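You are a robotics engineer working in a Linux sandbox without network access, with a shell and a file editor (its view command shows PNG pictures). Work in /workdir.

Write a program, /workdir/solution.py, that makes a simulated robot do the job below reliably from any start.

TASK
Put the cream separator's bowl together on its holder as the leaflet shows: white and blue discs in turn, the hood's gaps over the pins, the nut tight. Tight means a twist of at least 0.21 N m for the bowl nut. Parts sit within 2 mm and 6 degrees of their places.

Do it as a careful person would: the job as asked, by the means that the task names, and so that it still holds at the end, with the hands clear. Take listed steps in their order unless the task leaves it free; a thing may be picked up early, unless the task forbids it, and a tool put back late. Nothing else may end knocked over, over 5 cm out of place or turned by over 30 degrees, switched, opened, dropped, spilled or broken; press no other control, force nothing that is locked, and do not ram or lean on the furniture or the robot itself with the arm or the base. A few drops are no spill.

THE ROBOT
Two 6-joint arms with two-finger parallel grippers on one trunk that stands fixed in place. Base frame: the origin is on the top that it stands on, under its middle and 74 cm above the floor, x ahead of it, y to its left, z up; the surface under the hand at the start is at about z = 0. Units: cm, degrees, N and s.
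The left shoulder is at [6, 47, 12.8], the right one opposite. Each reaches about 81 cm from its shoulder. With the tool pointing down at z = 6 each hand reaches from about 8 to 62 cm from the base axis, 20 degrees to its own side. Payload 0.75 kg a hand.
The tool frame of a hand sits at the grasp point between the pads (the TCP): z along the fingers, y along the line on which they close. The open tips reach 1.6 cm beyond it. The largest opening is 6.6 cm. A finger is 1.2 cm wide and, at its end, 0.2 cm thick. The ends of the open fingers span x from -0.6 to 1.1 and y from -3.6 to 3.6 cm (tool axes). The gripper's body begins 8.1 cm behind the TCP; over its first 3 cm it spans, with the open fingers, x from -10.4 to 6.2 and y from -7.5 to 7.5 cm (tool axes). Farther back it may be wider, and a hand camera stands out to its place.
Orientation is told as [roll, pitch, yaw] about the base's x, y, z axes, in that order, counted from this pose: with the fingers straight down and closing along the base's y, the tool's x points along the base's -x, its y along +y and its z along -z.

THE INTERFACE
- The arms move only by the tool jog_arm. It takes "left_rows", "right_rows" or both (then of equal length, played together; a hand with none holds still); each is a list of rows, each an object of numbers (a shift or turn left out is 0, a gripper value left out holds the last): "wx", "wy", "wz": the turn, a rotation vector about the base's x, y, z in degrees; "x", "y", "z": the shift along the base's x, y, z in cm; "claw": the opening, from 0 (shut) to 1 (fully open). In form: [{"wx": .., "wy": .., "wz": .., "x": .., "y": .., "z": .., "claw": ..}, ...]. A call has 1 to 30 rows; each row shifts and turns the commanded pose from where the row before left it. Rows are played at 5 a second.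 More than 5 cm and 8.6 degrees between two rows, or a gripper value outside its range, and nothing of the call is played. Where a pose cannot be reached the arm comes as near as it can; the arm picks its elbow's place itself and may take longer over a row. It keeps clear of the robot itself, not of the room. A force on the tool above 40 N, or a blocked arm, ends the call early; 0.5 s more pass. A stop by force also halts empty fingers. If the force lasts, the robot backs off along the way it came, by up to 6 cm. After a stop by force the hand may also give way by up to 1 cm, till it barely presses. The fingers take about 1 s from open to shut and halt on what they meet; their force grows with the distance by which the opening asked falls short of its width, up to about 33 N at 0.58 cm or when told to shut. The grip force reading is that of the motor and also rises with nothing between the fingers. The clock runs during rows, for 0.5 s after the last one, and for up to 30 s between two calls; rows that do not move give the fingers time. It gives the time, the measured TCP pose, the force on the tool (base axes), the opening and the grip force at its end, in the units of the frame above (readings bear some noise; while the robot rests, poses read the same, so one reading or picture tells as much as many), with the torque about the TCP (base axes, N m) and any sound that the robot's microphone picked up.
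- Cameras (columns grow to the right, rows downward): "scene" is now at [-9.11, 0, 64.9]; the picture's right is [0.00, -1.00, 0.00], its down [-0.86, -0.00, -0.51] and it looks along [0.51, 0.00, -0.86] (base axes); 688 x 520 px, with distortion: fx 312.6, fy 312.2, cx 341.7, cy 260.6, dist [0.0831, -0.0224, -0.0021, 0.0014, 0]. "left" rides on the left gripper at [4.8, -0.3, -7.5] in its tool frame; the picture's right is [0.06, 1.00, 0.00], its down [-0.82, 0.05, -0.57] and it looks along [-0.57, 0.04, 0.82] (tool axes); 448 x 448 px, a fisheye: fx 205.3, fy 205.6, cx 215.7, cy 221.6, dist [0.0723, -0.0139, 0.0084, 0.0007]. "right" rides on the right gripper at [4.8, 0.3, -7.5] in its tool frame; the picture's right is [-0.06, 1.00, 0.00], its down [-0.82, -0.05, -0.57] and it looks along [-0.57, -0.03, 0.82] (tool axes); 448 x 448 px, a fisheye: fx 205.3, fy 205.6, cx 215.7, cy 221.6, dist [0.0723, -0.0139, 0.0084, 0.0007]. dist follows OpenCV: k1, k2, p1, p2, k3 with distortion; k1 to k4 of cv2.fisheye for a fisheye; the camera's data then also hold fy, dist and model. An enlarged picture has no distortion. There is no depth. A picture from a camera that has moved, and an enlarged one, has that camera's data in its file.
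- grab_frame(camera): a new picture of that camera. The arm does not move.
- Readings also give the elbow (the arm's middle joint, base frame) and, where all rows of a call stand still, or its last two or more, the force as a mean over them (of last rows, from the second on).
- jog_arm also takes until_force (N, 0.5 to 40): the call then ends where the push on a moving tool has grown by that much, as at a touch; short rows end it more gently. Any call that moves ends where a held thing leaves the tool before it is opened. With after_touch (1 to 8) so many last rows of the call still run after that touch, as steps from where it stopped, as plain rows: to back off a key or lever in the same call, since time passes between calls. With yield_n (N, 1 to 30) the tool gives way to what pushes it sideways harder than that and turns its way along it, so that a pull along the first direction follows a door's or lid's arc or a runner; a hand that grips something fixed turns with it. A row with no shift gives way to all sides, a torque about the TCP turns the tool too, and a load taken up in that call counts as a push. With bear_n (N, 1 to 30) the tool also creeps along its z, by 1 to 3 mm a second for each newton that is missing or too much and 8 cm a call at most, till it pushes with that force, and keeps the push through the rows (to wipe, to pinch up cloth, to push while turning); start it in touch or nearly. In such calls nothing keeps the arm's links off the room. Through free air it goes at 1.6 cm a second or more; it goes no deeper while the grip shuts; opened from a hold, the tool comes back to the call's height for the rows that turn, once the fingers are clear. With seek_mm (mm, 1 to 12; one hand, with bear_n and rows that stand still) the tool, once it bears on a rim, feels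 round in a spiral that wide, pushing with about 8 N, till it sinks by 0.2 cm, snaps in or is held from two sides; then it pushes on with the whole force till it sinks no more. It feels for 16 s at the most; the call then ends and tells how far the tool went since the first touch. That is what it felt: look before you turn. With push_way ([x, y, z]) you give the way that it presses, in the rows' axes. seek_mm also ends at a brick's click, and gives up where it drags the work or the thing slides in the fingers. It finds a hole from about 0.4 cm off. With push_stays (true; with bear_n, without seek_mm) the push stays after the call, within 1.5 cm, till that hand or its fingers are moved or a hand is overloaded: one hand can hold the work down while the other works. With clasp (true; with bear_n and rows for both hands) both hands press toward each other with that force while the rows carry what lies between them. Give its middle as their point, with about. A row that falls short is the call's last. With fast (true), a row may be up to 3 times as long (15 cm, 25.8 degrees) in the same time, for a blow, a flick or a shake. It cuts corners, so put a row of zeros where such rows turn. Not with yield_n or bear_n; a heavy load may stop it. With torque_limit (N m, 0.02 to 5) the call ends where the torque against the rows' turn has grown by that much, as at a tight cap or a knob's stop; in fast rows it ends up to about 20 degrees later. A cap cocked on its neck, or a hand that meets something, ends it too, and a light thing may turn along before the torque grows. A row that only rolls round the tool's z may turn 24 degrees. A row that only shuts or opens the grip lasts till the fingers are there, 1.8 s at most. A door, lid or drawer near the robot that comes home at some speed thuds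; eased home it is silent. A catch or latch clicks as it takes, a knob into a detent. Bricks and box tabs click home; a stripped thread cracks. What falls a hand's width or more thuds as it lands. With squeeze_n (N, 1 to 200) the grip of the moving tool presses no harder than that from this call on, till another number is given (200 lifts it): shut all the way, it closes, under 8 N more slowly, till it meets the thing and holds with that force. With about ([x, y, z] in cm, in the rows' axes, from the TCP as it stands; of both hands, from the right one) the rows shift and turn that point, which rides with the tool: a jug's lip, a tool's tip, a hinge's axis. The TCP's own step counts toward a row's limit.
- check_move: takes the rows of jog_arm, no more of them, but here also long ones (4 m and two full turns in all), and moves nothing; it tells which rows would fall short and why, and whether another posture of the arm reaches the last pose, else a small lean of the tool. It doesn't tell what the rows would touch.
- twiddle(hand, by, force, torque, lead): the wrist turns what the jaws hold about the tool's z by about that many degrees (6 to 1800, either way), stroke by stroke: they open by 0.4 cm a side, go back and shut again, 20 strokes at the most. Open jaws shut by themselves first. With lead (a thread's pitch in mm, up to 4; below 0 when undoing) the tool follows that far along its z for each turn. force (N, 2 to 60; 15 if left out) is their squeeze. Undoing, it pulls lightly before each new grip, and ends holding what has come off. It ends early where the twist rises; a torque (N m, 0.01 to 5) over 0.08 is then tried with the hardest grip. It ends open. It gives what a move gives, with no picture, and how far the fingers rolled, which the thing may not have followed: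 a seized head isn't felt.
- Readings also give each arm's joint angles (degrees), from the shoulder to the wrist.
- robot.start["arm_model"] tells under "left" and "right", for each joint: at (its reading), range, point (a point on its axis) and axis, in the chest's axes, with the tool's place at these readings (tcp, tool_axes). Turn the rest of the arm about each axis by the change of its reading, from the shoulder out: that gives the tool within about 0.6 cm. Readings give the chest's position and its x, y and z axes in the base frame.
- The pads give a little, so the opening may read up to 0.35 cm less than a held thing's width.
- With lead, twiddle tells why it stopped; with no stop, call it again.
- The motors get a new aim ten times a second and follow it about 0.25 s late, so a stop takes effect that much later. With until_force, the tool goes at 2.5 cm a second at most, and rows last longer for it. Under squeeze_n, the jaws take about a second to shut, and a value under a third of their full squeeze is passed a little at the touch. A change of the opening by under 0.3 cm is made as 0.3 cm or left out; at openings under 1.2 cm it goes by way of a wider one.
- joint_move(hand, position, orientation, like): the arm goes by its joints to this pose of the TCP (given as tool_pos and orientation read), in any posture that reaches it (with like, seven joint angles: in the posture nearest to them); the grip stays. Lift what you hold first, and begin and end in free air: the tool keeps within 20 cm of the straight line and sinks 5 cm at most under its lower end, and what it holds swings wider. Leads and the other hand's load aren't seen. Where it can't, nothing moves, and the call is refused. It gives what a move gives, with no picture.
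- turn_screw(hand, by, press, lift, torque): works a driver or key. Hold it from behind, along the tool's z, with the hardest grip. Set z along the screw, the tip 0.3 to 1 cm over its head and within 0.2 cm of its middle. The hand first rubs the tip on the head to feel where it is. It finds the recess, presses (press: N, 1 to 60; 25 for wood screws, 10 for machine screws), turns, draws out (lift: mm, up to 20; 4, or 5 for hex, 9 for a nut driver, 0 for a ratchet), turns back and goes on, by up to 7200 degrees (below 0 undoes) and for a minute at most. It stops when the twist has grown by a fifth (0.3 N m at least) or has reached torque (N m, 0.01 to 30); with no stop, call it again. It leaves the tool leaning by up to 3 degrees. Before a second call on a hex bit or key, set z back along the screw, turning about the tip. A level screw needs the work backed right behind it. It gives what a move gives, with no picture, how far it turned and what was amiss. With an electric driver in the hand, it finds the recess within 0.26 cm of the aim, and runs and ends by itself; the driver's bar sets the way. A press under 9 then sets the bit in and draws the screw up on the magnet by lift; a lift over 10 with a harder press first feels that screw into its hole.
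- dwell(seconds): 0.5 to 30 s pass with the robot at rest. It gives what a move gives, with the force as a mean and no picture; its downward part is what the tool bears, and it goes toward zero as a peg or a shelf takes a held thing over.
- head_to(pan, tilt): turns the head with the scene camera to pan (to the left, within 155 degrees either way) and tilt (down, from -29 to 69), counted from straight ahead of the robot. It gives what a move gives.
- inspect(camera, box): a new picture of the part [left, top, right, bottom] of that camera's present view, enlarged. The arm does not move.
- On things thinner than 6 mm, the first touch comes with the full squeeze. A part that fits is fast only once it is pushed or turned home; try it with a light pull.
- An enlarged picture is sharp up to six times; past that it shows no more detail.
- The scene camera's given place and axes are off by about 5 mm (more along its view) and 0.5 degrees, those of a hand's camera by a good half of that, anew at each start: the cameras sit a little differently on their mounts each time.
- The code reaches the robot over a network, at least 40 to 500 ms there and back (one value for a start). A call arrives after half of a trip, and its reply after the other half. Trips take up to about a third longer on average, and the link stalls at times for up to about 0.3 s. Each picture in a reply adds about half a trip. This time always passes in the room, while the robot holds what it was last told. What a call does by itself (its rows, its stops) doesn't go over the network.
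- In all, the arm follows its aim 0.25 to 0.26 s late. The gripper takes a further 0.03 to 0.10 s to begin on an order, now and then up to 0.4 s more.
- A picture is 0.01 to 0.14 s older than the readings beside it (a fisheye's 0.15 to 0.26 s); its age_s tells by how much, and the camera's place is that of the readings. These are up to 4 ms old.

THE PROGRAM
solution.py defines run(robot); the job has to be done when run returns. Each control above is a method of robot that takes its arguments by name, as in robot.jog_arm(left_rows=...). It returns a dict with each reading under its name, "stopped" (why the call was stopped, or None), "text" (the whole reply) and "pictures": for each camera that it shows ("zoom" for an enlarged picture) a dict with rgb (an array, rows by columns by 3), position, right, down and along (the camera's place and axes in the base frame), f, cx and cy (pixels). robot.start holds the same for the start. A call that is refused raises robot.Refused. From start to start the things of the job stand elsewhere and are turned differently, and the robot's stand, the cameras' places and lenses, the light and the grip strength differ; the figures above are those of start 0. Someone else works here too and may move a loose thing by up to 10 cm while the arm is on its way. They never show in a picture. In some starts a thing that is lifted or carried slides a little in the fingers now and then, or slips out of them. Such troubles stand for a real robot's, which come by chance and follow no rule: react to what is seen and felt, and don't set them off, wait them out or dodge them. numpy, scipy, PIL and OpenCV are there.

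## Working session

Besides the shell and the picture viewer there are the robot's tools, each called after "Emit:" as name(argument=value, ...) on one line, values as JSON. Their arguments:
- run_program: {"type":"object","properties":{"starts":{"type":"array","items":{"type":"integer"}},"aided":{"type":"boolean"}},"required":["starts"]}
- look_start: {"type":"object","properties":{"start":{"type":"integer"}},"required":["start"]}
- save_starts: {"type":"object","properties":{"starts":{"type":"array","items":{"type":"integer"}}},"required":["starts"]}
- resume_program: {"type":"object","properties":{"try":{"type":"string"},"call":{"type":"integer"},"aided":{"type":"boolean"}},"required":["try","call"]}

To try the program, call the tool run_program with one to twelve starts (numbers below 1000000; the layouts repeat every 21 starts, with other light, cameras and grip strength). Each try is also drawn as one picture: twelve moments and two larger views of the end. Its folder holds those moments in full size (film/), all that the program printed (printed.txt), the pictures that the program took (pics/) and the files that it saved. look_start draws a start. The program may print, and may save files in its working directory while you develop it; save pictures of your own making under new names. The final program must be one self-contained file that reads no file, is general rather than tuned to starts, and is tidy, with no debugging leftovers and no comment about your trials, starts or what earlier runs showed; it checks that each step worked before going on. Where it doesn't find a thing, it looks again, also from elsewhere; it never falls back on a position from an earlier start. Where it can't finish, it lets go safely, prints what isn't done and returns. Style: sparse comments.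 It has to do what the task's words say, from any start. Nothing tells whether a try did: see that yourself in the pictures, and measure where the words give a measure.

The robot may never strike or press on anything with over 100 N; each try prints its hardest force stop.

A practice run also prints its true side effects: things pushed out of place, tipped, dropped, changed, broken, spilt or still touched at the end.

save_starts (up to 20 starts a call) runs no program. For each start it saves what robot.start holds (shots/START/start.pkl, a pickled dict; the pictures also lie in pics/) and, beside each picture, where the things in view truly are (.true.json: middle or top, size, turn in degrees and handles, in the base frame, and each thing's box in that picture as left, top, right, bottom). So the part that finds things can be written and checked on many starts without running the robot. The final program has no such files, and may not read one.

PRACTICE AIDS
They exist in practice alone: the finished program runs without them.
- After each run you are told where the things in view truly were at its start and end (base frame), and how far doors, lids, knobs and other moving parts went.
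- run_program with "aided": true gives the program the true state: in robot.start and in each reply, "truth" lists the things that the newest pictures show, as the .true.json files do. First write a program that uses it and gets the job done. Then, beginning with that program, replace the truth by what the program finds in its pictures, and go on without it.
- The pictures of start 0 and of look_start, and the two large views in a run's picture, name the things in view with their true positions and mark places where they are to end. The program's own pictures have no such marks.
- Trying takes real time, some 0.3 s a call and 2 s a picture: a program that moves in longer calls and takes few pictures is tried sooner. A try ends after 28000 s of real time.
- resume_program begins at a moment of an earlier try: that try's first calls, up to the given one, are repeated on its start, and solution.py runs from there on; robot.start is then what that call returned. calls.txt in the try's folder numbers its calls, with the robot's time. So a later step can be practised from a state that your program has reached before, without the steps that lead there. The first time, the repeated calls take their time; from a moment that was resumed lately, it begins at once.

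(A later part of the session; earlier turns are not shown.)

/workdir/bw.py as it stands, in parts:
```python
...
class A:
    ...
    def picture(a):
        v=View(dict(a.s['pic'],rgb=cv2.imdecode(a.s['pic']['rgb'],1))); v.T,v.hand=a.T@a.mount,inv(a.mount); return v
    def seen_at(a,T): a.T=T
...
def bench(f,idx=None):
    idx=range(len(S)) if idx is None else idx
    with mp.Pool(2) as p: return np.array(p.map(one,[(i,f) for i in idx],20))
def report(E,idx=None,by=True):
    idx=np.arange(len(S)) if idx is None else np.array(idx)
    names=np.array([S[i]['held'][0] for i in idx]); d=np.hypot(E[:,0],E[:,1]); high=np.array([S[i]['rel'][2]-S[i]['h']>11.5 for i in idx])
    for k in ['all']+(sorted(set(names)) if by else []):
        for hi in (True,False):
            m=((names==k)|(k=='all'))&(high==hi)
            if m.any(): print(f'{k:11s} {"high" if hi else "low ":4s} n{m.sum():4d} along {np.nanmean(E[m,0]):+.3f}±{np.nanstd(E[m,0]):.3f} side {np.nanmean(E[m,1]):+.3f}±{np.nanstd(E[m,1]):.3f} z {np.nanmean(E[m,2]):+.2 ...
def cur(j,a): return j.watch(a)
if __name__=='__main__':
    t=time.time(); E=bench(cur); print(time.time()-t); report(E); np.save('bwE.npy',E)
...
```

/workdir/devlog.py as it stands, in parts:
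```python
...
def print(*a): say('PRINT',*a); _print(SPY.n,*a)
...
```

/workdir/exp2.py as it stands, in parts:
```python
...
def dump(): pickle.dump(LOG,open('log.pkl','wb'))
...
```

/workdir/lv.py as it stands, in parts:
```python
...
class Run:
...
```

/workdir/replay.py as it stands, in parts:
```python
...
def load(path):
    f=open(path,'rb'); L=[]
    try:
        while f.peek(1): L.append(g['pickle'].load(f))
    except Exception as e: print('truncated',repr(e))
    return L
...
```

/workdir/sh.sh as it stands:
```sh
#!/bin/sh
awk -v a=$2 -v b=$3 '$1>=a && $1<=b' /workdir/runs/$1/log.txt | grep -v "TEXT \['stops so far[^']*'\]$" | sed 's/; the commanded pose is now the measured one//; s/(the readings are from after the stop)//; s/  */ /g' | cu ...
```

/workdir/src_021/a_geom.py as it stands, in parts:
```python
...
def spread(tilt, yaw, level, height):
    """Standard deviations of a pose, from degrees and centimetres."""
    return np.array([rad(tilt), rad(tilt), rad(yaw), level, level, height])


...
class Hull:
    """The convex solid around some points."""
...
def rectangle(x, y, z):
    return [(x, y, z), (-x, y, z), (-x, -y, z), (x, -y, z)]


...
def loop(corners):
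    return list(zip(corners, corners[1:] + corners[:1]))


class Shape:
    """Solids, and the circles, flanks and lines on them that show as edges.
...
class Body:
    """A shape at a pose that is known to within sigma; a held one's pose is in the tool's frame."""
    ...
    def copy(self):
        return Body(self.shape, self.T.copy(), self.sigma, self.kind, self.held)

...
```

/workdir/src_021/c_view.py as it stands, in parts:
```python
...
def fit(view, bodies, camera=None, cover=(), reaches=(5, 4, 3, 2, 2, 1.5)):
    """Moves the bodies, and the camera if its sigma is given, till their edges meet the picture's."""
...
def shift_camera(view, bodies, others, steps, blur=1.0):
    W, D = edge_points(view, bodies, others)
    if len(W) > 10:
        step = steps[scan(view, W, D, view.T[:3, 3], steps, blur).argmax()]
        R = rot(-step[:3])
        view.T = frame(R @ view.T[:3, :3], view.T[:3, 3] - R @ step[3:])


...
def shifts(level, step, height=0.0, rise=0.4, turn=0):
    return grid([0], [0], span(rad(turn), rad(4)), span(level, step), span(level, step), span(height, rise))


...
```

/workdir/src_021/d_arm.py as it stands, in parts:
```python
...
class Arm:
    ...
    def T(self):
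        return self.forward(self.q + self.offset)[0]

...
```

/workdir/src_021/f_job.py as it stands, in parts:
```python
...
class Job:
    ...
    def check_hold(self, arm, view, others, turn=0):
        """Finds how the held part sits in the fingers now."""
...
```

View /workdir/pics/a.png

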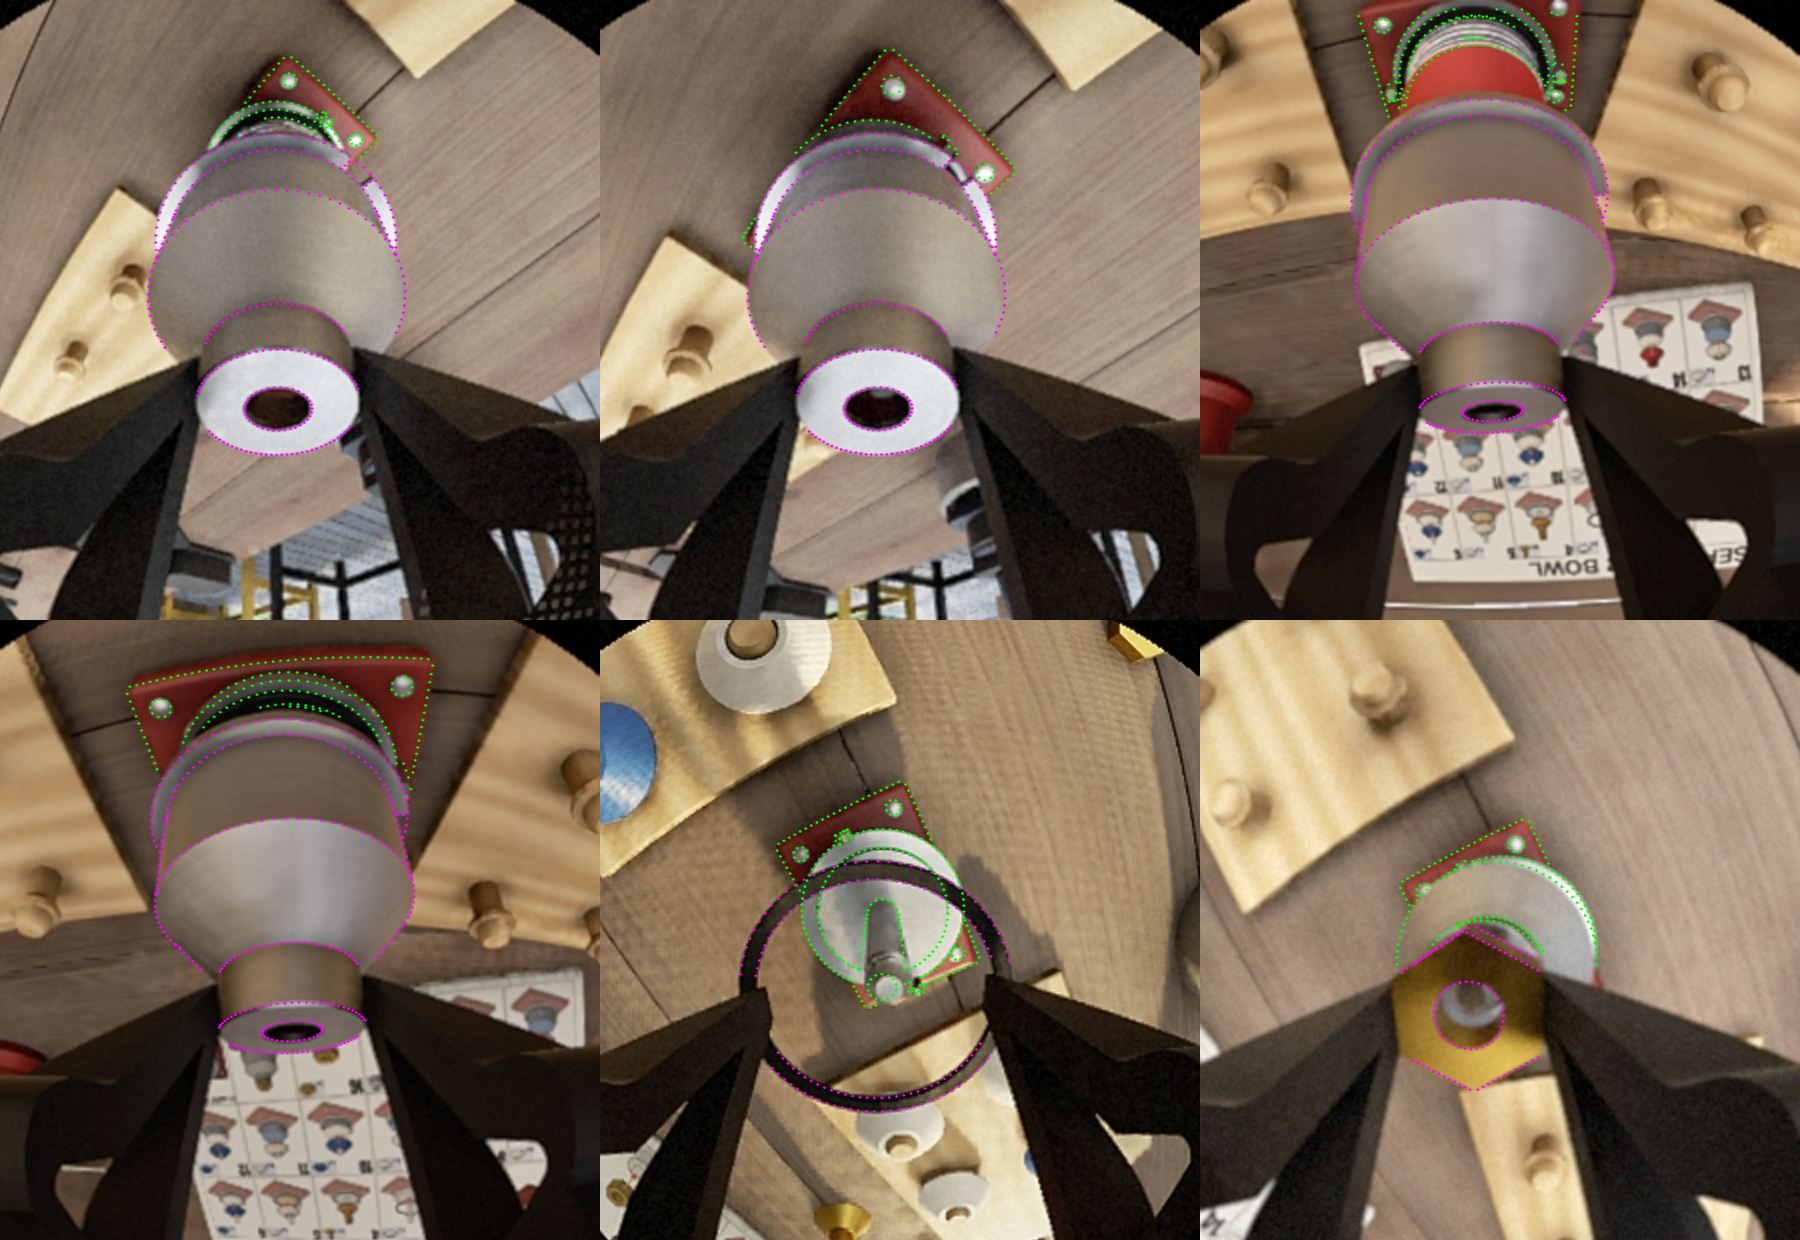

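```bash
cd /workdir && cat > bw6.py <<'E'
from bw import *
import os
if not os.path.exists('boards.pkl'):
    BD={}
    for run in sorted({s['run'] for s in S}):
        R=Run(run); F=[f for n in sorted(R.fits) for f in R.fits[n] if f['bodies'][0][0]=='holder' and len(f['bodies'])>1 and f['bodies'][1][0]=='board']
        BD[run]=[b[1] for b in F[-1]['bodies'][1:]] if F else []
    pickle.dump(BD,open('boards.pkl','wb'))
BD=pickle.load(open('boards.pkl','rb'))
PLANK=Shape([Hull(rectangle(13.79, 8.98, 0) + rectangle(13.79, 8.98, 0.97))],lines=loop(rectangle(13.79, 8.98, 0.97)))
def mk(sig,bs,reaches=(3,2,2,1.5)):
    def f(j,a):
        view, marks = a.picture(), [b.copy() for b in (j.room.holder, *j.room.stack)]
        cover=[a.cover(),a.held]; bd=[Body(PLANK,T.copy(),bs) for T in BD[a.s['run']]]
        shift_camera(view, marks, marks + cover, shifts(.8, .05, 0.32, 0.16), .8)
        fit(view, marks+bd, sig, cover, reaches)
        a.seen_at(view.T@view.hand); j.check_hold(a,view,marks); a.bd=bd
        return view,marks+cover
    return f
def h1(j,a): return mk(spread(.5,.5,.2,.2),np.zeros(6),(5,4,3,2,2,1.5))(j,a)
def h2(j,a): return mk(spread(.5,.5,.2,.2),spread(0,.5,.2,0),(5,4,3,2,2,1.5))(j,a)
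def h3(j,a): return mk(spread(.2,.2,.1,.1),spread(0,.2,.05,0),(4,3,2,1.5))(j,a)
if __name__=='__main__':
    out=pickle.load(open('bw2.pkl','rb'))
    for f in (h1,h2,h3):
        E=out[f.__name__]=bench(f); print(f.__name__); report(E,by=False); pickle.dump(out,open('bw2.pkl','wb'))
E
export OMP_NUM_THREADS=1; timeout 578 python3 bw6.py
```

```text
h1
all         high n 859 along +0.040±0.096 side +0.007±0.088 z -0.15±0.17 >.2 98 >.3 14 >.45 1 nan 0 sup 0.76 hold 0.67
all         low  n 504 along +0.006±0.095 side +0.009±0.074 z -0.02±0.19 >.2 24 >.3 6 >.45 3 nan 0 sup 0.69 hold 0.64
h2
all         high n 859 along +0.041±0.088 side -0.006±0.080 z -0.15±0.17 >.2 58 >.3 4 >.45 0 nan 0 sup 0.77 hold 0.68
all         low  n 504 along +0.007±0.091 side +0.002±0.072 z -0.02±0.19 >.2 23 >.3 4 >.45 3 nan 0 sup 0.71 hold 0.69
```

```bash
cd /workdir && cat > bw7.py <<'E'
from bw6 import *
def h4(j,a): return mk(spread(.8,.5,.2,.2),spread(0,1,.3,0),(5,4,3,2,2,1.5))(j,a)
def h5(j,a): return mk(spread(.4,.3,.15,.15),spread(0,1,.3,0),(5,4,3,2,2,1.5))(j,a)
if __name__=='__main__':
    out=pickle.load(open('bw2.pkl','rb'))
    report(out['h2'])
    for f in (h4,h5):
        E=out[f.__name__]=bench(f); print(f.__name__); report(E,by=False); pickle.dump(out,open('bw2.pkl','wb'))
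E
export OMP_NUM_THREADS=1; timeout 578 python3 bw7.py
```

```text
all         high n 859 along +0.041±0.088 side -0.006±0.080 z -0.15±0.17 >.2 58 >.3 4 >.45 0 nan 0 sup 0.77 hold 0.68
all         low  n 504 along +0.007±0.091 side +0.002±0.072 z -0.02±0.19 >.2 23 >.3 4 >.45 3 nan 0 sup 0.71 hold 0.69
blue disc   high n 275 along +0.073±0.084 side -0.009±0.082 z -0.25±0.14 >.2 25 >.3 2 >.45 0 nan 0 sup 0.77 hold 0.68
blue disc   low  n 102 along +0.063±0.080 side +0.003±0.082 z -0.10±0.10 >.2 6 >.3 1 >.45 1 nan 0 sup 0.69 hold 0.65
cone        high n  56 along +0.068±0.097 side -0.026±0.071 z -0.19±0.10 >.2 4 >.3 0 >.45 0 nan 0 sup 0.77 hold 0.67
cone        low  n  25 along -0.006±0.077 side +0.025±0.052 z -0.02±0.06 >.2 0 >.3 0 >.45 0 nan 0 sup 0.70 hold 0.69
hood        high n  47 along -0.094±0.083 side +0.010±0.083 z -0.08±0.14 >.2 8 >.3 2 >.45 0 nan 0 sup 0.77 hold 0.67
hood        low  n 112 along -0.021±0.072 side +0.020±0.091 z -0.09±0.12 >.2 8 >.3 1 >.45 0 nan 0 sup 0.74 hold 0.75
nut         high n  81 along +0.089±0.082 side -0.020±0.070 z -0.11±0.11 >.2 9 >.3 0 >.45 0 nan 0 sup 0.80 hold 0.72
ring        high n  45 along -0.002±0.056 side +0.001±0.057 z -0.00±0.11 >.2 0 >.3 0 >.45 0 nan 0 sup 0.69 hold 0.76
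ring        low  n 111 along +0.004±0.072 side -0.014±0.061 z +0.08±0.08 >.2 1 >.3 0 >.45 0 nan 0 sup 0.70 hold 0.73
top disc    high n  48 along +0.015±0.068 side +0.033±0.103 z -0.21±0.08 >.2 5 >.3 0 >.45 0 nan 0 sup 0.78 hold 0.70
top disc    low  n  22 along +0.042±0.060 side -0.016±0.045 z -0.07±0.06 >.2 2 >.3 0 >.45 0 nan 0 sup 0.76 hold 0.67
white disc  high n 307 along +0.027±0.067 side -0.005±0.079 z -0.09±0.18 >.2 7 >.3 0 >.45 0 nan 0 sup 0.77 hold 0.67
white disc  low  n 132 along -0.014±0.112 side -0.002±0.057 z +0.04±0.31 >.2 6 >.3 2 >.45 2 nan 0 sup 0.69 hold 0.65
h4
all         high n 859 along +0.040±0.088 side -0.007±0.086 z -0.15±0.17 >.2 73 >.3 4 >.45 0 nan 0 sup 0.77 hold 0.69
all         low  n 504 along +0.007±0.092 side +0.001±0.071 z -0.02±0.19 >.2 21 >.3 3 >.45 3 nan 0 sup 0.71 hold 0.69
h5
all         high n 859 along +0.041±0.088 side -0.007±0.078 z -0.14±0.17 >.2 55 >.3 4 >.45 0 nan 0 sup 0.77 hold 0.68
all         low  n 504 along +0.007±0.091 side +0.001±0.072 z -0.02±0.19 >.2 23 >.3 3 >.45 3 nan 0 sup 0.71 hold 0.69
```

```bash
cd /workdir && ./sh.sh 021_start74 0 140 260 | head -70; ./sh.sh 017_start32 0 90 200 | grep -v CHECK | head -50
```

```text
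0 0s PRINT faults None {'top disc': 2}
11 14s survey 0 [ 21.39 -10.03 0. ] base 0.75 [13.6 34.7 0.6] t22 ring 0.79 [ 19.2 -57.4 1.4] t0 cone 0.81 [34.8 32.6 0.3] t0 hood 0.77 [ 31.8 -60.5 0.3] t2 nut 0.87 [ 41.3 -55.2 0.1] t0 15
14 30s calibrated right [ 1.21 -1.12 1.43 0.7 -2.87 4.09] [('holder', 0.81, 233), ('board', 0.93, 221), ('board', 0.9, 67)] 90.5
19 49s calibrated left [ 0.79 -1.05 2.08 -0.32 -3.54 -0.44] [('holder', 0.85, 239), ('board', 1.0, 70), ('board', 0.89, 243)] 90.3
20 49s CHECK left hand would fall short: row 20, 21 (row 20: the arm would meet the robot's body; short by 2.8 cm and 0.0 degrees; no clear posture reaches the last pose from here)
20 49s unreachable left -137 [ 66. 141.] [11.75 35.43 6.77]
21 49s CHECK left hand would fall short: row 21, 22 (row 21: the arm would meet the robot's body; short by 2.9 cm and 0.0 degrees; no clear posture reaches the last pose from here)
21 49s unreachable left -137 [ 71. 152.] [12. 35.34 6.78]
22 49s CHECK left hand would fall short: row 20, 21 (row 20: the arm would meet the robot's body; short by 3.2 cm and 0.0 degrees; no clear posture reaches the last pose from here)
22 49s unreachable left -129 [ 70. 151.] [12.03 35.45 6.77]
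23 49s CHECK left hand would fall short: row 21, 22 (row 21: the arm would meet the robot's body; short by 2.6 cm and 0.0 degrees; no clear posture reaches the last pose from here)
23 49s unreachable left -146 [ 72. 153.] [11.95 35.23 6.77]
24 49s CHECK left hand would fall short: row 21, 22 (row 21: the arm would meet the robot's body; short by 2.5 cm and 0.0 degrees; no clear posture reaches the last pose from here)
24 49s unreachable left -145 [ 67. 144.] [11.72 35.36 6.77]
25 49s CHECK left hand would fall short: row 19, 20 (row 19: the arm would meet the robot's body; short by 3.3 cm and 0.0 degrees; no clear posture reaches the last pose from here)
25 49s unreachable left -120 [ 69. 150.] [12.04 35.56 6.76]
26 49s CHECK left hand would fall short: row 22, 23 (row 22: the arm would meet the robot's body; short by 2.3 cm and 0.0 degrees; no clear posture reaches the last pose from here; it does with the tool turned by [24.0, -17.0, -8.0] degrees about the base axes
26 49s unreachable left -154 [ 73. 154.] [11.88 35.14 6.76]
27 49s CHECK left hand would fall short: row 20, 21 (row 20: the arm would meet the robot's body; short by 3.2 cm and 0.0 degrees; no clear posture reaches the last pose from here)
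27 49s unreachable left -128 [ 65. 139.] [11.77 35.5 6.77]
28 49s CHECK left hand would fall short: row 22, 23 (row 22: the arm would meet the robot's body; short by 2.3 cm and 0.0 degrees; no clear posture reaches the last pose from here)
28 49s unreachable left -154 [ 69. 147.] [11.68 35.3 6.76]
29 49s CHECK left hand would fall short: row 23, 24 (row 23: the arm would meet the robot's body; short by 1.9 cm and 0.0 degrees; no clear posture reaches the last pose from here; it does with the tool turned by [10.0, -10.0, -4.0] degrees about the base axes
29 49s unreachable left -163 [ 74. 156.] [11.81 35.05 6.75]
30 49s CHECK left hand would fall short: row 18, 19 (row 18: the arm would meet the robot's body; short by 3.9 cm and 0.0 degrees; no clear posture reaches the last pose from here)
30 49s unreachable left -112 [ 69. 150.] [12.03 35.68 6.74]
31 49s CHECK left hand would fall short: row 21, 22 (row 21: the arm would meet the robot's body; short by 2.5 cm and 0.0 degrees; no clear posture reaches the last pose from here)
31 49s unreachable left -145 [ 65. 131.] [11.49 35.49 6.72]
32 49s CHECK left hand would fall short: row 20, 21 (row 20: the arm would meet the robot's body; short by 2.8 cm and 0.0 degrees; no clear posture reaches the last pose from here)
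32 49s unreachable left -136 [ 64. 125.] [11.5 35.52 6.72]
33 49s CHECK left hand would fall short: row 19, 20 (row 19: the arm would meet the robot's body; short by 3.7 cm and 0.0 degrees; no clear posture reaches the last pose from here)
33 49s unreachable left -119 [ 64. 136.] [11.78 35.57 6.76]
34 49s CHECK left hand would fall short: row 20, 21 (row 20: the arm would meet the robot's body; short by 3.1 cm and 0.0 degrees; no clear posture reaches the last pose from here)
34 49s unreachable left -126 [ 63. 119.] [11.51 35.54 6.72]
34 49s grip base None
34 49s picked 6.61 None
34 49s PRINT Setback: the base lies out of reach
36 54s claw 6.6 6.61 0.0
47 67s survey 0 [ 21.39 -10.03 0. ] ring 0.79 [ 19.2 -57.4 1.4] t0 cone 0.81 [34.8 32.6 0.3] t0 hood 0.77 [ 31.8 -60.5 0.3] t2 nut 0.87 [ 41.3 -55.2 0.1] t0 base 0.54 [13.7 34.7 0.6] t22 15
48 67s CHECK left hand would fall short: row 19, 20 (row 19: the arm would meet the robot's body; short by 2.7 cm and 0.0 degrees; no clear posture reaches the last pose from here)
48 67s unreachable left -137 [ 66. 141.] [11.75 35.44 6.76]
49 67s CHECK left hand would fall short: row 19, 20 (row 19: the arm would meet the robot's body; short by 2.9 cm and 0.0 degrees; no clear posture reaches the last pose from here)
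49 67s unreachable left -137 [ 70. 152.] [12. 35.35 6.76]
50 67s CHECK left hand would fall short: row 26, 27 (row 26: the arm would meet the robot's body; short by 3.1 cm and 0.0 degrees; no clear posture reaches the last pose from here)
50 67s unreachable left -129 [ 70. 151.] [12.03 35.46 6.76]
51 67s CHECK left hand would fall short: row 20, 21 (row 20: the arm would meet the robot's body; short by 2.6 cm and 0.0 degrees; no clear posture reaches the last pose from here)
51 67s unreachable left -146 [ 72. 153.] [11.95 35.24 6.76]
52 67s CHECK left hand would fall short: row 20, 21 (row 20: the arm would meet the robot's body; short by 2.5 cm and 0.0 degrees; no clear posture reaches the last pose from here)
52 67s unreachable left -145 [ 67. 144.] [11.72 35.37 6.75]
53 67s CHECK left hand would fall short: row 26, 27 (row 26: the arm would meet the robot's body; short by 3.3 cm and 0.0 degrees; no clear posture reaches the last pose from here)
53 67s unreachable left -120 [ 69. 151.] [12.05 35.57 6.74]
54 67s CHECK left hand would fall short: row 21, 22 (row 21: the arm would meet the robot's body; short by 2.4 cm and 0.0 degrees; no clear posture reaches the last pose from here; it does with the tool turned by [24.0, -17.0, -8.0] degrees about the base axes
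54 67s unreachable left -154 [ 73. 154.] [11.89 35.15 6.75]
55 67s CHECK left hand would fall short: row 26, 27 (row 26: the arm would meet the robot's body; short by 3.0 cm and 0.0 degrees; no clear posture reaches the last pose from here)
55 67s unreachable left -128 [ 65. 139.] [11.77 35.51 6.75]
56 67s CHECK left hand would fall short: row 21, 22 (row 21: the arm would meet the robot's body; short by 1.9 cm and 0.0 degrees; no clear posture reaches the last pose from here; it does with the tool turned by [10.0, -10.0, -4.0] degrees about the base axes
56 67s unreachable left -163 [ 74. 156.] [11.81 35.06 6.73]
57 67s CHECK left hand would fall short: row 21, 22 (row 21: the arm would meet the robot's body; short by 2.4 cm and 0.0 degrees; no clear posture reaches the last pose from here)
57 67s unreachable left -154 [ 69. 147.] [11.68 35.31 6.75]
58 67s CHECK left hand would fall short: row 25, 26 (row 25: the arm would meet the robot's body; short by 4.1 cm and 0.0 degrees; no clear posture reaches the last pose from here)
58 67s unreachable left -112 [ 69. 150.] [12.04 35.69 6.72]
59 67s CHECK left hand would fall short: row 20, 21 (row 20: the arm would meet the robot's body; short by 2.5 cm and 0.0 degrees; no clear posture reaches the last pose from here)
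59 67s unreachable left -145 [ 65. 131.] [11.5 35.5 6.7]
60 67s CHECK left hand would fall short: row 19, 20 (row 19: the arm would meet the robot's body; short by 2.7 cm and 0.0 degrees; no clear posture reaches the last pose from here)
60 67s unreachable left -136 [ 64. 125.] [11.51 35.53 6.7 ]
61 67s CHECK left hand would fall short: row 25, 26 (row 25: the arm would meet the robot's body; short by 3.8 cm and 0.0 degrees; no clear posture reaches the last pose from here)
61 67s unreachable left -119 [ 64. 136.] [11.78 35.58 6.74]
62 67s CHECK left hand would fall short: row 26, 27 (row 26: the arm would meet the robot's body; short by 3.0 cm and 0.0 degrees; no clear posture reaches the last pose from here)
62 67s unreachable left -126 [ 63. 119.] [11.52 35.55 6.7 ]
62 67s grip base None
11 13s survey 0 [ 21.96 -10.14 0. ] base 0.72 [14.3 34.4 0.3] ring 0.87 [ 19.4 -56.8 1.3] cone 0.75 [35.4 32.3 -0. ] hood 0.86 [ 31.8 -59.5 0.7] nut 0.88 [ 41.2 -54.6 0. ] 15
14 33s calibrated right [ 0.29 -0.98 1.1 0.94 -2.58 3.06] [('holder', 0.78, 244), ('board', 0.91, 228), ('board', 0.82, 67)] 90.7
19 52s calibrated left [ 0.06 -0.45 0.75 0.3 -2.66 -1.44] [('holder', 0.82, 233), ('board', 1.0, 67), ('board', 0.95, 250)] 90.4
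20 52s unreachable left -139 [ 65. 143.] [12.4 35.17 6.48]
21 52s unreachable left -130 [ 64. 140.] [12.42 35.24 6.48]
22 52s unreachable left -131 [ 68. 152.] [12.68 35.19 6.48]
23 52s unreachable left -139 [ 69. 153.] [12.65 35.08 6.48]
24 52s unreachable left -122 [ 68. 151.] [12.69 35.31 6.47]
25 52s unreachable left -147 [ 66. 146.] [12.37 35.11 6.48]
26 52s unreachable left -148 [ 71. 154.] [12.6 34.98 6.48]
27 52s unreachable left -156 [ 72. 155.] [12.54 34.88 6.47]
28 52s unreachable left -113 [ 67. 151.] [12.69 35.42 6.45]
29 52s unreachable left -156 [ 67. 148.] [12.33 35.05 6.47]
30 52s unreachable left -121 [ 63. 137.] [12.43 35.32 6.47]
31 52s unreachable left -138 [ 62. 127.] [12.16 35.26 6.43]
32 52s unreachable left -165 [ 73. 157.] [12.46 34.8 6.45]
33 52s unreachable left -147 [ 63. 133.] [12.15 35.24 6.43]
34 52s unreachable left -128 [ 61. 122.] [12.17 35.29 6.43]
35 52s unreachable left -105 [ 67. 150.] [12.66 35.53 6.42]
36 52s unreachable left -111 [ 62. 135.] [12.43 35.39 6.46]
37 52s unreachable left -119 [ 60. 116.] [12.17 35.32 6.43]
37 52s grip base None
37 52s picked 6.6 None
37 52s PRINT Setback: the base lies out of reach
39 58s claw 6.6 6.6 0.0
49 70s survey 0 [ 21.96 -10.14 0. ] ring 0.87 [ 19.4 -56.8 1.3] cone 0.75 [35.4 32.3 -0. ] hood 0.86 [ 31.8 -59.5 0.7] nut 0.88 [ 41.2 -54.6 0. ] base 0.51 [14.3 34.4 0.3] 15
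57 76s survey 25 [ 21.96 -10.14 0. ] ring 0.87 [ 19.4 -56.8 1.3] cone 0.75 [35.4 32.3 -0. ] hood 0.86 [ 31.8 -59.5 0.7] nut 0.88 [ 41.2 -54.6 0. ] base 0.51 [14.3 34.4 0.3] 15
65 82s survey -25 [ 21.96 -10.14 0. ] ring 0.87 [ 19.4 -56.8 1.3] cone 0.75 [35.4 32.3 -0. ] hood 0.86 [ 31.8 -59.5 0.7] nut 0.88 [ 41.2 -54.6 0. ] base 0.55 [14.2 34.2 0.4] 15
66 82s grip base left twist 177 lean 35
70 100s sight 2.5 base s0.70 L0.67 [14.77 34.41 0.16] y68 t22.1 true [12.3, 35.0, 5.2] err [ 0.62 0.16 -0.13] y-112 t22
71 100s grip base left twist 175 lean 35
76 107s sight 0.8 base s0.74 L0.71 [14.71 34.49 0.14] y68 t22.2 true [12.3, 35.0, 5.2] err [ 0.55 0.24 -0.15] y-112 t22
78 110s claw 0.0 1.27 23.7
81 112s picked 1.27 ('base s0.62 L0.67 [14.75 34.48 4.03] y68 t22.8 true [12.3, 35.1, 9.1] err [ 0.56 0.17 -0.18] y-112 t23', array([3.13, 0.02, 5.58]))
85 124s watch#84 seen 112 sup 0.54 jump 0.1 [-0.04 -0.07 0.01] | held base s0.69 L0.64 [ 21.75 -10.04 3.89] y-89 t1.0 true [21.4, -10.0, 9.2] err [ 0.42 -0.08 -0.01] y90 t1
90 130s watch#90 seen 116 sup 0.63 jump 0.1 [-0.02 -0.06 0.01] | held base s0.69 L0.65 [ 21.96 -10.13 3.21] y-90 t0.2 true [21.5, -10.0, 8.5] err [ 0.47 -0.15 0.01] y90 t0
```

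```bash
cd /workdir && ./sh.sh 021_start73 0 100 230 | grep -v "CHECK\|unreach" | head -40; for r in 017_start31 018_start52 019_start52 016_start10 015_start10; do [ -f runs/$r/log.txt ] && (echo $r; ./sh.sh $r 20 70 200 | grep -v "CHECK\|unreach" | head -9); done; ls runs | tr '\n' ' '
```

```text
0 0s PRINT faults None {'nut': 3}
11 9s survey 0 [26.82 5.43 -0. ] base 0.67 [17.9 55.9 -0.3] t1 ring 0.83 [ 38.9 -36.2 1. ] t0 cone 0.77 [37.1 43.1 0.2] t12 nut 0.92 [ 15. -31.9 -0.1] t0 14
14 32s calibrated right [-0.52 -0.05 -0.11 2.19 -1.55 -0.41] [('holder', 0.88, 245), ('board', 0.9, 210), ('board', 0.88, 49)] 89.8
19 52s calibrated left [-0.53 -0.49 0.8 -0.27 -0.12 -0.87] [('holder', 0.83, 242), ('board', 0.96, 105), ('board', 0.86, 194)] 89.7
20 52s grip base left twist 23 lean 5
24 64s sight 2.5 base s0.75 L0.72 [17.14 55.7 -0.34] y67 t0.1 true [17.4, 55.6, 5.3] err [-0.27 0.11 -0.34] y-113 t0
25 64s grip base left twist 22 lean 5
29 73s sight 0.8 base s0.63 L0.70 [17.1 55.7 -0.45] y66 t0.4 true [17.4, 55.6, 5.3] err [-0.3 0.14 -0.45] y-113 t0
30 75s claw 0.0 1.25 32.3
33 77s picked 1.25 ('base s0.41 L0.26 [17.1 56.52 2.04] y72 t14.4 true [16.3, 54.4, 7.3] err [ 0.19 0.94 -0.13] y-105 t29', array([-1.66, 0.08, 6.97]))
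33 77s PRINT flips {'white disc'}
34 81s TEXT ['stops so far: 1, the hardest at 40 N', 'stopped in row 4 (left hand): the force on the tool passed its limit at 40 N ']
34 81s PRINT Setback: the left arm was stopped: stopped in row 4 (left hand): the force on the tool passed its limit at 40 N 
38 85s claw 3.5 3.5 0.1
47 90s survey 0 [26.82 5.43 0. ] ring 0.83 [ 38.9 -36.2 1. ] t0 cone 0.77 [37.1 43.1 0.2] t12 nut 0.92 [ 15. -31.9 -0.1] t0 base 0.72 [18.5 56.9 -0.4] t1 14
47 90s PRINT Setback: the base is not in its seat
49 124s claw 3.5 3.5 0.2
50 124s grip base left twist 32 lean 15
53 128s sight 2.5 base s0.47 L0.67 [17.73 56.68 -0.15] y-83 t1.0 true [18.0, 56.6, 5.3] err [-0.32 0. -0.15] y-83 t0
56 128s grip base left twist 0 lean 5
59 156s sight 2.5 base s0.67 L0.63 [17.58 56.49 -0.58] y-83 t0.7 true [18.0, 56.6, 5.3] err [-0.37 -0.07 -0.59] y-83 t0
60 156s grip base left twist 1 lean 5
63 183s sight 0.8 base s0.68 L0.68 [17.63 56.59 -0.39] y-84 t0.6 true [18.0, 56.6, 5.3] err [-0.32 0.01 -0.39] y-83 t0
67 189s claw 0.0 1.25 32.2
70 192s picked 1.25 ('base s0.61 L0.73 [17.55 56.56 3.44] y-84 t0.4 true [17.8, 56.4, 9.2] err [-0.25 0.12 -0.46] y-83 t1', array([0.41, 0.04, 6.43]))
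74 205s watch#73 seen 59 sup 0.76 jump 0.1 [ 0.06 0.05 -0.01] | held base s0.67 L0.57 [26.85 5.62 4.07] y86 t0.9 true [26.7, 5.2, 9.5] err [ 0.22 0.44 -0.13] y86 t1
77 210s watch#77 seen 79 sup 0.81 jump 0.1 [ 0.06 0.06 -0.01] | held base s0.61 L0.64 [26.83 5.53 3.15] y89 t0.5 true [26.6, 5.1, 8.6] err [ 0.21 0.38 -0.15] y90 t1
79 213s watch#79 seen 109 sup 0.80 jump 0.1 [0.07 0.06 0.01] | held base s0.62 L0.66 [26.83 5.3 1.31] y89 t0.3 true [26.6, 4.9, 6.7] err [ 0.21 0.42 -0.09] y90 t0
79 213s lowered to 1.00 (0, 0, 0): 1.31 [-1.5, 0.2, 7.4]
81 217s claw 3.5 3.46 0.1
83 219s watch#83 seen 97 sup 0.69 jump 0.1 [0.3 0.08 0.39]
84 219s seated True base s0.65 L0.65 [27.01 5.25 1.66] y89 t0.5 true [26.5, 4.9, 6.7] err [0.51 0.4 0.26] y89 t0 sup 0.7228260869565217
85 219s grip ring right twist 12 lean 20
89 236s sight 2.5 ring s0.69 L0.69 [ 39.75 -37.25 1.51] y2 t1.0 true [39.1, -37.5, 1.5] err [0.65 0.26 0.21] y-111 t0
90 236s grip ring right twist 14 lean 20
93 241s sight 0.8 ring s0.77 L0.74 [ 39.7 -37.27 1.49] y2 t0.9 true [39.1, -37.4, 1.5] err [0.6 0.13 0.19] y-111 t0
97 248s claw 6.0 5.64 0.0
99 250s picked 5.64 ('ring s0.84 L0.87 [ 39.22 -37.1 5.25] y2 t1.2 true [38.6, -37.3, 5.3] err [0.63 0.21 0.15] y-114 t1', array([0.53, 0.01, 1.69]))
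018_start52
21 50s grip base left twist 1 lean 5
25 60s sight 2.5 base s0.78 L0.68 [17.11 55.5 -0.38] y67 t0.1 true [17.4, 55.6, 5.3] err [-0.29 -0.09 -0.38] y-113 t0
26 60s grip base left twist 23 lean 5
29 64s sight 2.5 base s0.79 L0.73 [17.05 55.53 -0.41] y67 t0.1 true [17.4, 55.6, 5.3] err [-0.35 -0.05 -0.41] y-113 t0
30 64s grip base left twist 22 lean 5
33 69s sight 0.8 base s0.78 L0.80 [17.04 55.5 -0.37] y67 t0.4 true [17.4, 55.6, 5.3] err [-0.36 -0.07 -0.37] y-113 t0
34 70s claw 0.0 1.29 25.1
38 76s picked 0.0 ('base s0.00 L0.00 [17.03 55.48 2.29] y67 t0.2 true [17.4, 55.6, 5.3] err [-0.37 -0.1 2.29] y-113 t0', array([ 0.54, -0.07, 6.4 ]))
38 76s PRINT Setback: FAULT dropped base at [17.03 55.48 2.29]
019_start52
21 50s grip base left twist 1 lean 5
25 61s sight 2.5 base s0.77 L0.67 [17.17 55.78 -0.41] y67 t0.3 true [17.4, 55.6, 5.3] err [-0.24 0.15 -0.41] y-113 t0
26 61s grip base left twist 22 lean 5
29 65s sight 2.5 base s0.79 L0.72 [17.1 55.82 -0.44] y67 t0.2 true [17.4, 55.6, 5.3] err [-0.3 0.2 -0.44] y-113 t0
30 65s grip base left twist 22 lean 5
33 70s sight 0.8 base s0.74 L0.76 [17.07 55.69 -0.44] y67 t0.3 true [17.4, 55.6, 5.3] err [-0.34 0.11 -0.44] y-113 t0
34 71s claw 0.0 1.29 25.5
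37 73s picked 1.25 ('base s0.45 L0.24 [17.15 56.63 1.88] y73 t11.7 true [16.5, 54.5, 7.3] err [ 0.26 1.13 -0.23] y-104 t29', array([-1.58, 0.1 , 7.2 ]))
38 77s TEXT ['stopped in row 8 (left hand): the held thing left the tool']
002_start1 003_start0 004_start0 005_start0 006_start4 007_start0 007_start4 008_start0 008_start4 009_start0 009_start4 010_start0 011_start10 011_start11 011_start15 011_start16 011_start17 011_start18 011_start2 011_start3 011_start5 011_start6 011_start7 011_start9 012_start0 013_start0 014_start0 014_start11 014_start3 014_start9 015_start3 016_start21 016_start23 016_start24 016_start25 016_start28 016_start30 016_start31 016_start32 016_start36 016_start37 016_start38 016_start39 017_start25 017_start32 017_start37 017_start38 017_start42 017_start44 017_start45 017_start49 017_start51 017_start52 017_start56 017_start57 018_start37 018_start38 018_start43 018_start45 018_start47 018_start48 018_start49 018_start52 018_start56 018_start57 019_start37 019_start38 019_start47 019_start48 019_start52 019_start57 020_start58 020_start59 020_start60 020_start61 020_start63 020_start64 020_start65 020_start66 020_start67 020_start68 020_start69 020_start70 021_start58 021_start69 021_start70 021_start71 021_start72 021_start73 021_start74 021_start75 021_start76 021_start77 021_start78 021_start79 
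```

```bash
cd /workdir && cat t45.py; cat ed.py; cat fake.py | head -120
```

```text
from lv import *
run=sys.argv[1]; R=Run(run); ims=[]
for n in map(int,sys.argv[3:]):
    n=R.pic(n); r=unpack(R.calls[n]['r']); p=list(r['pictures'].values())[0]; im=p['rgb'].copy(); t=[t for t in r['truth'] if t['name']==sys.argv[2]]
    print(n,R.calls[n]['k'],[{k:v for k,v in x.items() if k in('centre','yaw','tilt','box','foot_top_z')} for x in t])
    im=cv2.resize(im,None,fx=520/im.shape[0],fy=520/im.shape[0]); im=np.pad(im,((0,0),(0,688-im.shape[1]),(0,0))) if im.shape[1]<688 else im[:,:688]
    cv2.putText(im,str(n),(3,14),0,.5,(0,255,255)); ims.append(im[...,::-1].copy())
out(ims,3)
def sub(path,a,b):
    s=open(path).read(); assert s.count(a)==1,(path,a,s.count(a)); open(path,'w').write(s.replace(a,b))
G,P,V,A,R,J=['src/'+n+'.py' for n in('a_geom','b_parts','c_view','d_arm','e_room','f_job')]
"""kinematic stand-in, to exercise the control flow"""
import sys,random,time,traceback
import lv,dev,lay
from dev import *
n=int(sys.argv[1]); noise=float(sys.argv[2]); random.seed(int(sys.argv[3]) if len(sys.argv)>3 else 0)
L=pickle.load(open(f'runs/011_start{n}/log.pkl','rb')); R14=lv.Run('014_start0')
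hand=lv.unpack(R14.calls[R14.pic(400)]['r'])['pictures']; hand=list(hand.values())[0]; zoom=lv.unpack(R14.calls[409]['r'])['pictures']['zoom']
rooms=pickle.load(open('rooms.pkl','rb'))
class Fake:
    Refused=KeyError
    def __init__(s):
        s.start=L[0]['r']; s.r=dict(s.start,stopped=None,text=''); s.K={k:Arm(s,k) for k in('left','right')}; s.cmd={k:a.command for k,a in s.K.items()}; s.n=0; s.rows=0; s.turned=0
    def jog_arm(s,left_rows=None,right_rows=None,**o):
        k='left' if left_rows else 'right'; rows=left_rows or right_rows; a=s.K[k]; s.n+=1; assert len(rows)<=30; s.rows+=len(rows); s.r=dict(s.r,stopped=None)
        for r in rows:
            st=np.array([r.get(x,0) for x in('wx','wy','wz','x','y','z')]); assert norm(st[:3])<=8.6 and norm(st[3:])<=5,st
            s.cmd[k]=nudged(s.cmd[k],np.r_[rad(st[:3]),st[3:]]); q=a.inverse(s.cmd[k],a.q); m,h=a.band(a.q); a.q=np.clip(a.q,q-m-h,q-m+h)
            if 'claw' in r:
                s.r[k+'_opening']=r['claw']*6.6
                if 'squeeze_n' in o: s.r[k+'_opening']=WIDTH[0]
            if 'torque_limit' in o: s.turned+=norm(st[:3])
        if (a.q<RANGE[k][:,0]).any() or (a.q>RANGE[k][:,1]).any(): print('   LIMIT',k,a.q)
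        if 'torque_limit' in o and s.turned>2000: s.r['stopped']='torque'
        s.r[k+'_wrist_torque']=[0,0,.1 if s.turned<2000 else .7]
        T=a.forward(a.q)[0]; s.r[k+'_tool_pos']=T[:3,3]; s.r[k+'_orientation']=Rotation.from_matrix(T[:3,:3]@DOWN).as_euler('xyz',degrees=True)
        q=np.zeros(7); q[JOINTS]=a.q; s.r[k+'_joint angles']=q
        if random.random()<noise*.05: s.r['stopped']='noise'; s.cmd[k]=T
        if s.r['stopped']: s.cmd[k]=T
        return s.r
    def check_move(s,**k): assert len(list(k.values())[0])<=30; return dict(text='would fall short' if random.random()<noise else '')
    def grab_frame(s,camera): return dict(pictures={camera:hand})
    def inspect(s,camera,box): return dict(pictures={'zoom':zoom})
    def head_to(s,**k): pass
WIDTH=[0]; RANGE={k:np.array(L[0]['r']['arm_model'][k]['range'])[JOINTS] for k in('left','right')}
def ffit(view,bodies,*a,**k):
    for b in bodies:
        b.support,b.seen=(0.9 if random.random()>noise*.3 else 0),100
        if b.kind: WIDTH[0]=GRIPS[b.kind.name].width if b.kind.name in GRIPS else 0
        if b.kind and b.kind.name=='nut' and F.turned>2000: b.T[2,3]=10.8
dev.fit=ffit; dev.shift_ring=dev.shift_body=dev.shift_camera=dev.turn_body=lambda *a,**k:None
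dev.likeness=lambda *a: .9 if random.random()>noise else .1
def ffind(views,kind,level=0,tilts=0,count=1,known=(),covers=()):
    out=[]
    for k,T,sure in rooms[n]['parts']:
        if k==kind.name and all(norm(T[:2,3]-b.p[:2])>2 for b in known) and random.random()>noise: b=Body(kind.shape,T.copy(),kind=kind); b.support=.9; out.append(b)
    if kind is HOLDER_KIND: b=Body(HOLDER,rooms[n]['holder'],kind=kind); b.support=.9; out=[b]
    return out[:count]
dev.find=ffind
Room.find_machine=lambda s,w: Body(MACHINE,rooms[n]['machine']); Room.find_leaflet=lambda s,w: Body(LEAFLET,rooms[n]['leaflet'])
Room.enlarged=lambda s,w,p:w
_cg=Job.choose_grip
def cg(s,part,habit):
    r=_cg(s,part,habit); G=s.grip_for(part).pose(part.T,*r[1:])
    if not habit and 'disc' not in part.kind.name and not noise: print('  ',part.kind.name,part.p[:2],r[0].side,'twist %.0f lean %d bend %.0f roll %.0f'%(deg(r[0].twist(G)),r[2],*r[0].wrist_angles(G)),r[0].inverse(G,r[0].inverse(r[0].arc(r[0].T,G)[len(r[0].arc(r[0].T,G))//2],r[0].q)).round())
    return r
Job.choose_grip=cg
F=Fake(); t0=time.time(); dev.run(F); print(n,'calls',F.n,'rows',F.rows,'cpu %.0f'%(time.time()-t0))
```

```bash
cd /workdir && grep -n "roll\|nut " runs/021_start77/log.txt | tail -48 | cut -c1-170; for r in 021_start58 021_start71 021_start75 021_start76 021_start78 021_start73 021_start72 020_start59 020_start60 020_start61 020_start63; do echo $r; grep "roll" runs/$r/log.txt | tail -7 | awk '{printf "%s/%s/%s  ", $4,$7,$NF} END {print ""}'; done
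```

```text
300:626 1027s nut nut s0.91 L0.82 [26.5  -4.87 10.91] y175 t0.7 true [26.5, -5.0, 11.6] err [-0.01  0.13 -0.04] y-125 t0
302:630 1042s roll 301 twist -159 2.99 [2.2, 2.3, -0.5] [0.08, -0.2, 0.15]
304:634 1053s roll -300 twist 140 6.59 [3.1, 4.5, -0.6] [-0.12, -0.03, -0.07]
306:636 1053s nut nut s0.97 L0.84 [26.51 -4.9  10.82] y-126 t0.6 true [26.5, -5.0, 11.5] err [-0.    0.1  -0.03] y-65 t0
308:640 1058s nut nut s0.96 L0.81 [26.5  -4.86 10.79] y-126 t0.5 true [26.5, -5.0, 11.5] err [-0.01  0.13 -0.06] y-65 t0
310:644 1062s nut nut s0.90 L0.85 [26.51 -4.86 10.76] y-125 t0.5 true [26.5, -5.0, 11.5] err [ 0.    0.14 -0.09] y-65 t0
312:648 1067s nut nut s0.93 L0.83 [26.5  -4.86 10.78] y-125 t0.5 true [26.5, -5.0, 11.5] err [-0.01  0.14 -0.07] y-65 t0
315:651 1075s roll 301 twist 50 2.99 [-1.4, -2.6, -0.3] [0.09, -0.01, -0.19]
317:654 1080s roll 60 twist -7 6.58 [-0.4, -3.0, -1.9] [0.04, -0.06, 0.04]
319:656 1080s nut nut s0.96 L0.85 [26.56 -4.79 10.81] y145 t0.7 true [26.5, -5.0, 11.4] err [0.05 0.21 0.06] y-155 t0
321:660 1086s nut nut s0.94 L0.83 [26.6  -4.78 10.77] y145 t0.8 true [26.5, -5.0, 11.4] err [0.09 0.22 0.02] y-155 t0
323:662 1087s nut nut s0.89 L0.85 [26.61 -4.79 10.75] y144 t0.9 true [26.5, -5.0, 11.4] err [0.1  0.21 0.  ] y-155 t0
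325:665 1092s roll 3 twist -12 2.98 [3.4, 6.1, 1.2] [-0.06, 0.17, 0.1]
326:666 1093s roll 3 twist -15 2.98 [-2.5, -3.4, 0.7] [0.38, 0.09, 0.22]
327:667 1094s roll 3 twist -17 2.98 [0.1, -0.3, -0.5] [0.1, -0.15, 0.49]
328:668 1096s roll 3 twist -20 2.98 [1.1, 0.4, -0.5] [0.02, 0.15, 0.54]
329:669 1097s roll 3 twist -23 3.01 [-0.6, -2.3, 0.5] [0.1, -0.12, 0.46]
330:670 1099s roll 3 twist -26 3.06 [-1.7, -6.5, -0.3] [0.16, -0.1, 0.47]
331:671 1100s roll 3 twist -29 3.09 [-2.3, -4.2, 0.3] [0.09, 0.06, 0.43]
332:672 1102s roll 3 twist -32 3.12 [-3.4, -8.4, 0.8] [0.11, 0.04, 0.38]
333:673 1103s roll 3 twist -35 3.14 [-0.8, -3.7, -0.5] [-0.21, 0.06, 0.47]
334:674 1105s roll 3 twist -38 3.17 [-3.1, -5.0, -0.2] [-0.08, 0.03, 0.44]
335:675 1106s roll 3 twist -41 3.17 [-5.6, -9.7, -0.6] [0.07, -0.01, 0.35]
336:676 1108s roll 3 twist -44 3.1 [-4.9, -10.4, -0.2] [0.12, 0.03, 0.65]
339:681 1112s nut nut s0.26 L0.58 [26.22 -4.91 11.36] y121 t1.1 true [26.5, -5.0, 11.4] err [-0.27  0.1   0.61] y-166 t0
340:681 1112s PRINT Setback: the nut is tight but not down on the hood
343:687 1124s nut nut s1.00 L0.87 [26.51 -4.89 10.77] y133 t0.7 true [26.5, -5.0, 11.4] err [-0.    0.11  0.02] y-166 t0
345:695 1135s nut nut s0.96 L0.83 [26.51 -4.86 10.79] y133 t0.6 true [26.5, -5.0, 11.4] err [-0.    0.13  0.04] y-166 t0
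347:699 1139s nut nut s0.94 L0.84 [26.49 -4.87 10.74] y133 t0.6 true [26.5, -5.0, 11.4] err [-0.01  0.12 -0.01] y-166 t0
349:701 1141s nut nut s0.94 L0.83 [26.5  -4.87 10.73] y133 t0.5 true [26.5, -5.0, 11.4] err [-0.01  0.13 -0.02] y-166 t0
352:704 1145s roll 319 twist 158 3.01 [1.2, 2.9, 0.8] [0.02, -0.1, -0.11]
354:707 1153s roll 180 twist -23 6.59 [-1.7, -4.0, -0.4] [-0.05, -0.04, 0.08]
356:709 1153s nut nut s0.99 L0.82 [26.58 -4.76 10.77] y134 t0.7 true [26.5, -5.0, 11.4] err [0.07 0.23 0.02] y-166 t0
358:713 1158s nut nut s0.92 L0.83 [26.59 -4.8  10.77] y133 t0.8 true [26.5, -5.0, 11.4] err [0.08 0.19 0.02] y-166 t0
360:716 1163s roll 3 twist -22 2.98 [1.0, 2.2, -0.2] [-0.11, 0.14, 0.51]
361:717 1164s roll 3 twist -25 3.01 [-2.1, -7.2, 0.2] [0.1, -0.12, 0.48]
362:718 1166s roll 3 twist -28 3.06 [0.2, -0.1, 0.7] [-0.08, -0.08, 0.52]
363:719 1167s roll 3 twist -31 3.09 [-0.1, -3.7, 0.6] [-0.1, -0.11, 0.5]
364:720 1168s roll 3 twist -35 3.14 [1.9, 4.9, 4.2] [-0.19, 0.1, 0.46]
365:721 1170s roll 3 twist -38 3.17 [-0.1, 1.1, 1.5] [-0.02, -0.02, 0.51]
366:722 1171s roll 3 twist -40 3.18 [0.4, 0.5, 2.1] [-0.15, 0.0, 0.44]
368:725 1176s roll -60 twist 19 6.58 [4.0, 8.3, 1.6] [-0.08, 0.01, -0.07]
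370:727 1176s nut nut s0.97 L0.79 [26.52 -4.74 10.84] y132 t0.6 true [26.5, -5.0, 11.4] err [0.01 0.25 0.09] y-168 t0
372:731 1182s nut nut s0.95 L0.83 [26.53 -4.74 10.7 ] y132 t0.7 true [26.5, -5.0, 11.4] err [ 0.02  0.26 -0.05] y-168 t0
374:733 1184s nut nut s0.92 L0.81 [26.54 -4.73 10.71] y132 t0.8 true [26.5, -5.0, 11.4] err [ 0.03  0.27 -0.04] y-168 t0
376:736 1188s roll 3 twist 36 2.98 [2.6, 2.7, -0.5] [0.05, -0.08, 0.51]
377:737 1190s roll 3 twist 34 3.02 [1.1, 0.8, 0.8] [0.09, -0.03, 0.56]
380:742 1194s nut nut s0.96 L0.80 [26.52 -4.77 10.8 ] y132 t0.8 true [26.5, -5.0, 11.4] err [0.01 0.23 0.05] y-168 t0
021_start58
300/3.0/-0.14]  60/6.59/0.07]  3/2.96/0.15]  3/2.96/0.42]  3/2.92/0.46]  3/2.92/0.54]  3/2.92/0.68]  
021_start71
60/6.6/0.08]  3/2.95/0.06]  3/2.95/0.37]  3/2.95/0.39]  3/2.95/0.46]  3/2.98/0.54]  3/2.98/0.6]  
021_start75
301/2.98/-0.13]  -0/6.59/0.1]  3/2.94/0.23]  3/2.94/0.43]  3/2.94/0.47]  3/2.94/0.55]  3/2.94/0.65]  
021_start76
301/2.98/-0.05]  60/6.56/0.09]  3/2.94/0.28]  3/2.94/0.33]  3/2.94/0.4]  3/2.96/0.47]  3/2.96/0.58]  
021_start78
-300/6.59/-0.07]  300/2.98/-0.14]  60/6.58/0.14]  3/2.95/0.19]  3/2.95/0.41]  3/2.95/0.5]  3/2.95/0.59]  
021_start73
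301/3.0/-0.12]  60/6.6/0.06]  3/2.94/0.29]  3/2.94/0.35]  3/2.94/0.43]  3/2.94/0.49]  3/2.94/0.59]  
021_start72
-300/6.57/-0.05]  301/2.96/-0.14]  60/6.57/0.08]  3/2.96/0.17]  3/2.96/0.44]  3/2.96/0.48]  3/2.96/0.58]  
020_start59
-300/4.78/-0.07]  299/2.99/-0.11]  60/4.78/0.09]  3/2.96/0.23]  3/2.96/0.43]  3/2.96/0.43]  3/2.96/0.6]  
020_start60
301/2.96/-0.17]  60/4.8/0.07]  3/2.96/0.1]  3/2.96/0.36]  3/2.96/0.43]  3/2.96/0.51]  3/2.96/0.65]  
020_start61
60/4.79/0.08]  3/2.96/0.14]  3/2.96/0.35]  3/2.96/0.39]  3/2.96/0.47]  3/2.96/0.49]  3/2.98/0.61]  
020_start63
60/4.79/0.05]  3/2.94/0.22]  3/2.94/0.37]  3/2.94/0.43]  3/2.94/0.5]  3/2.94/0.54]  3/2.96/0.64]  
```

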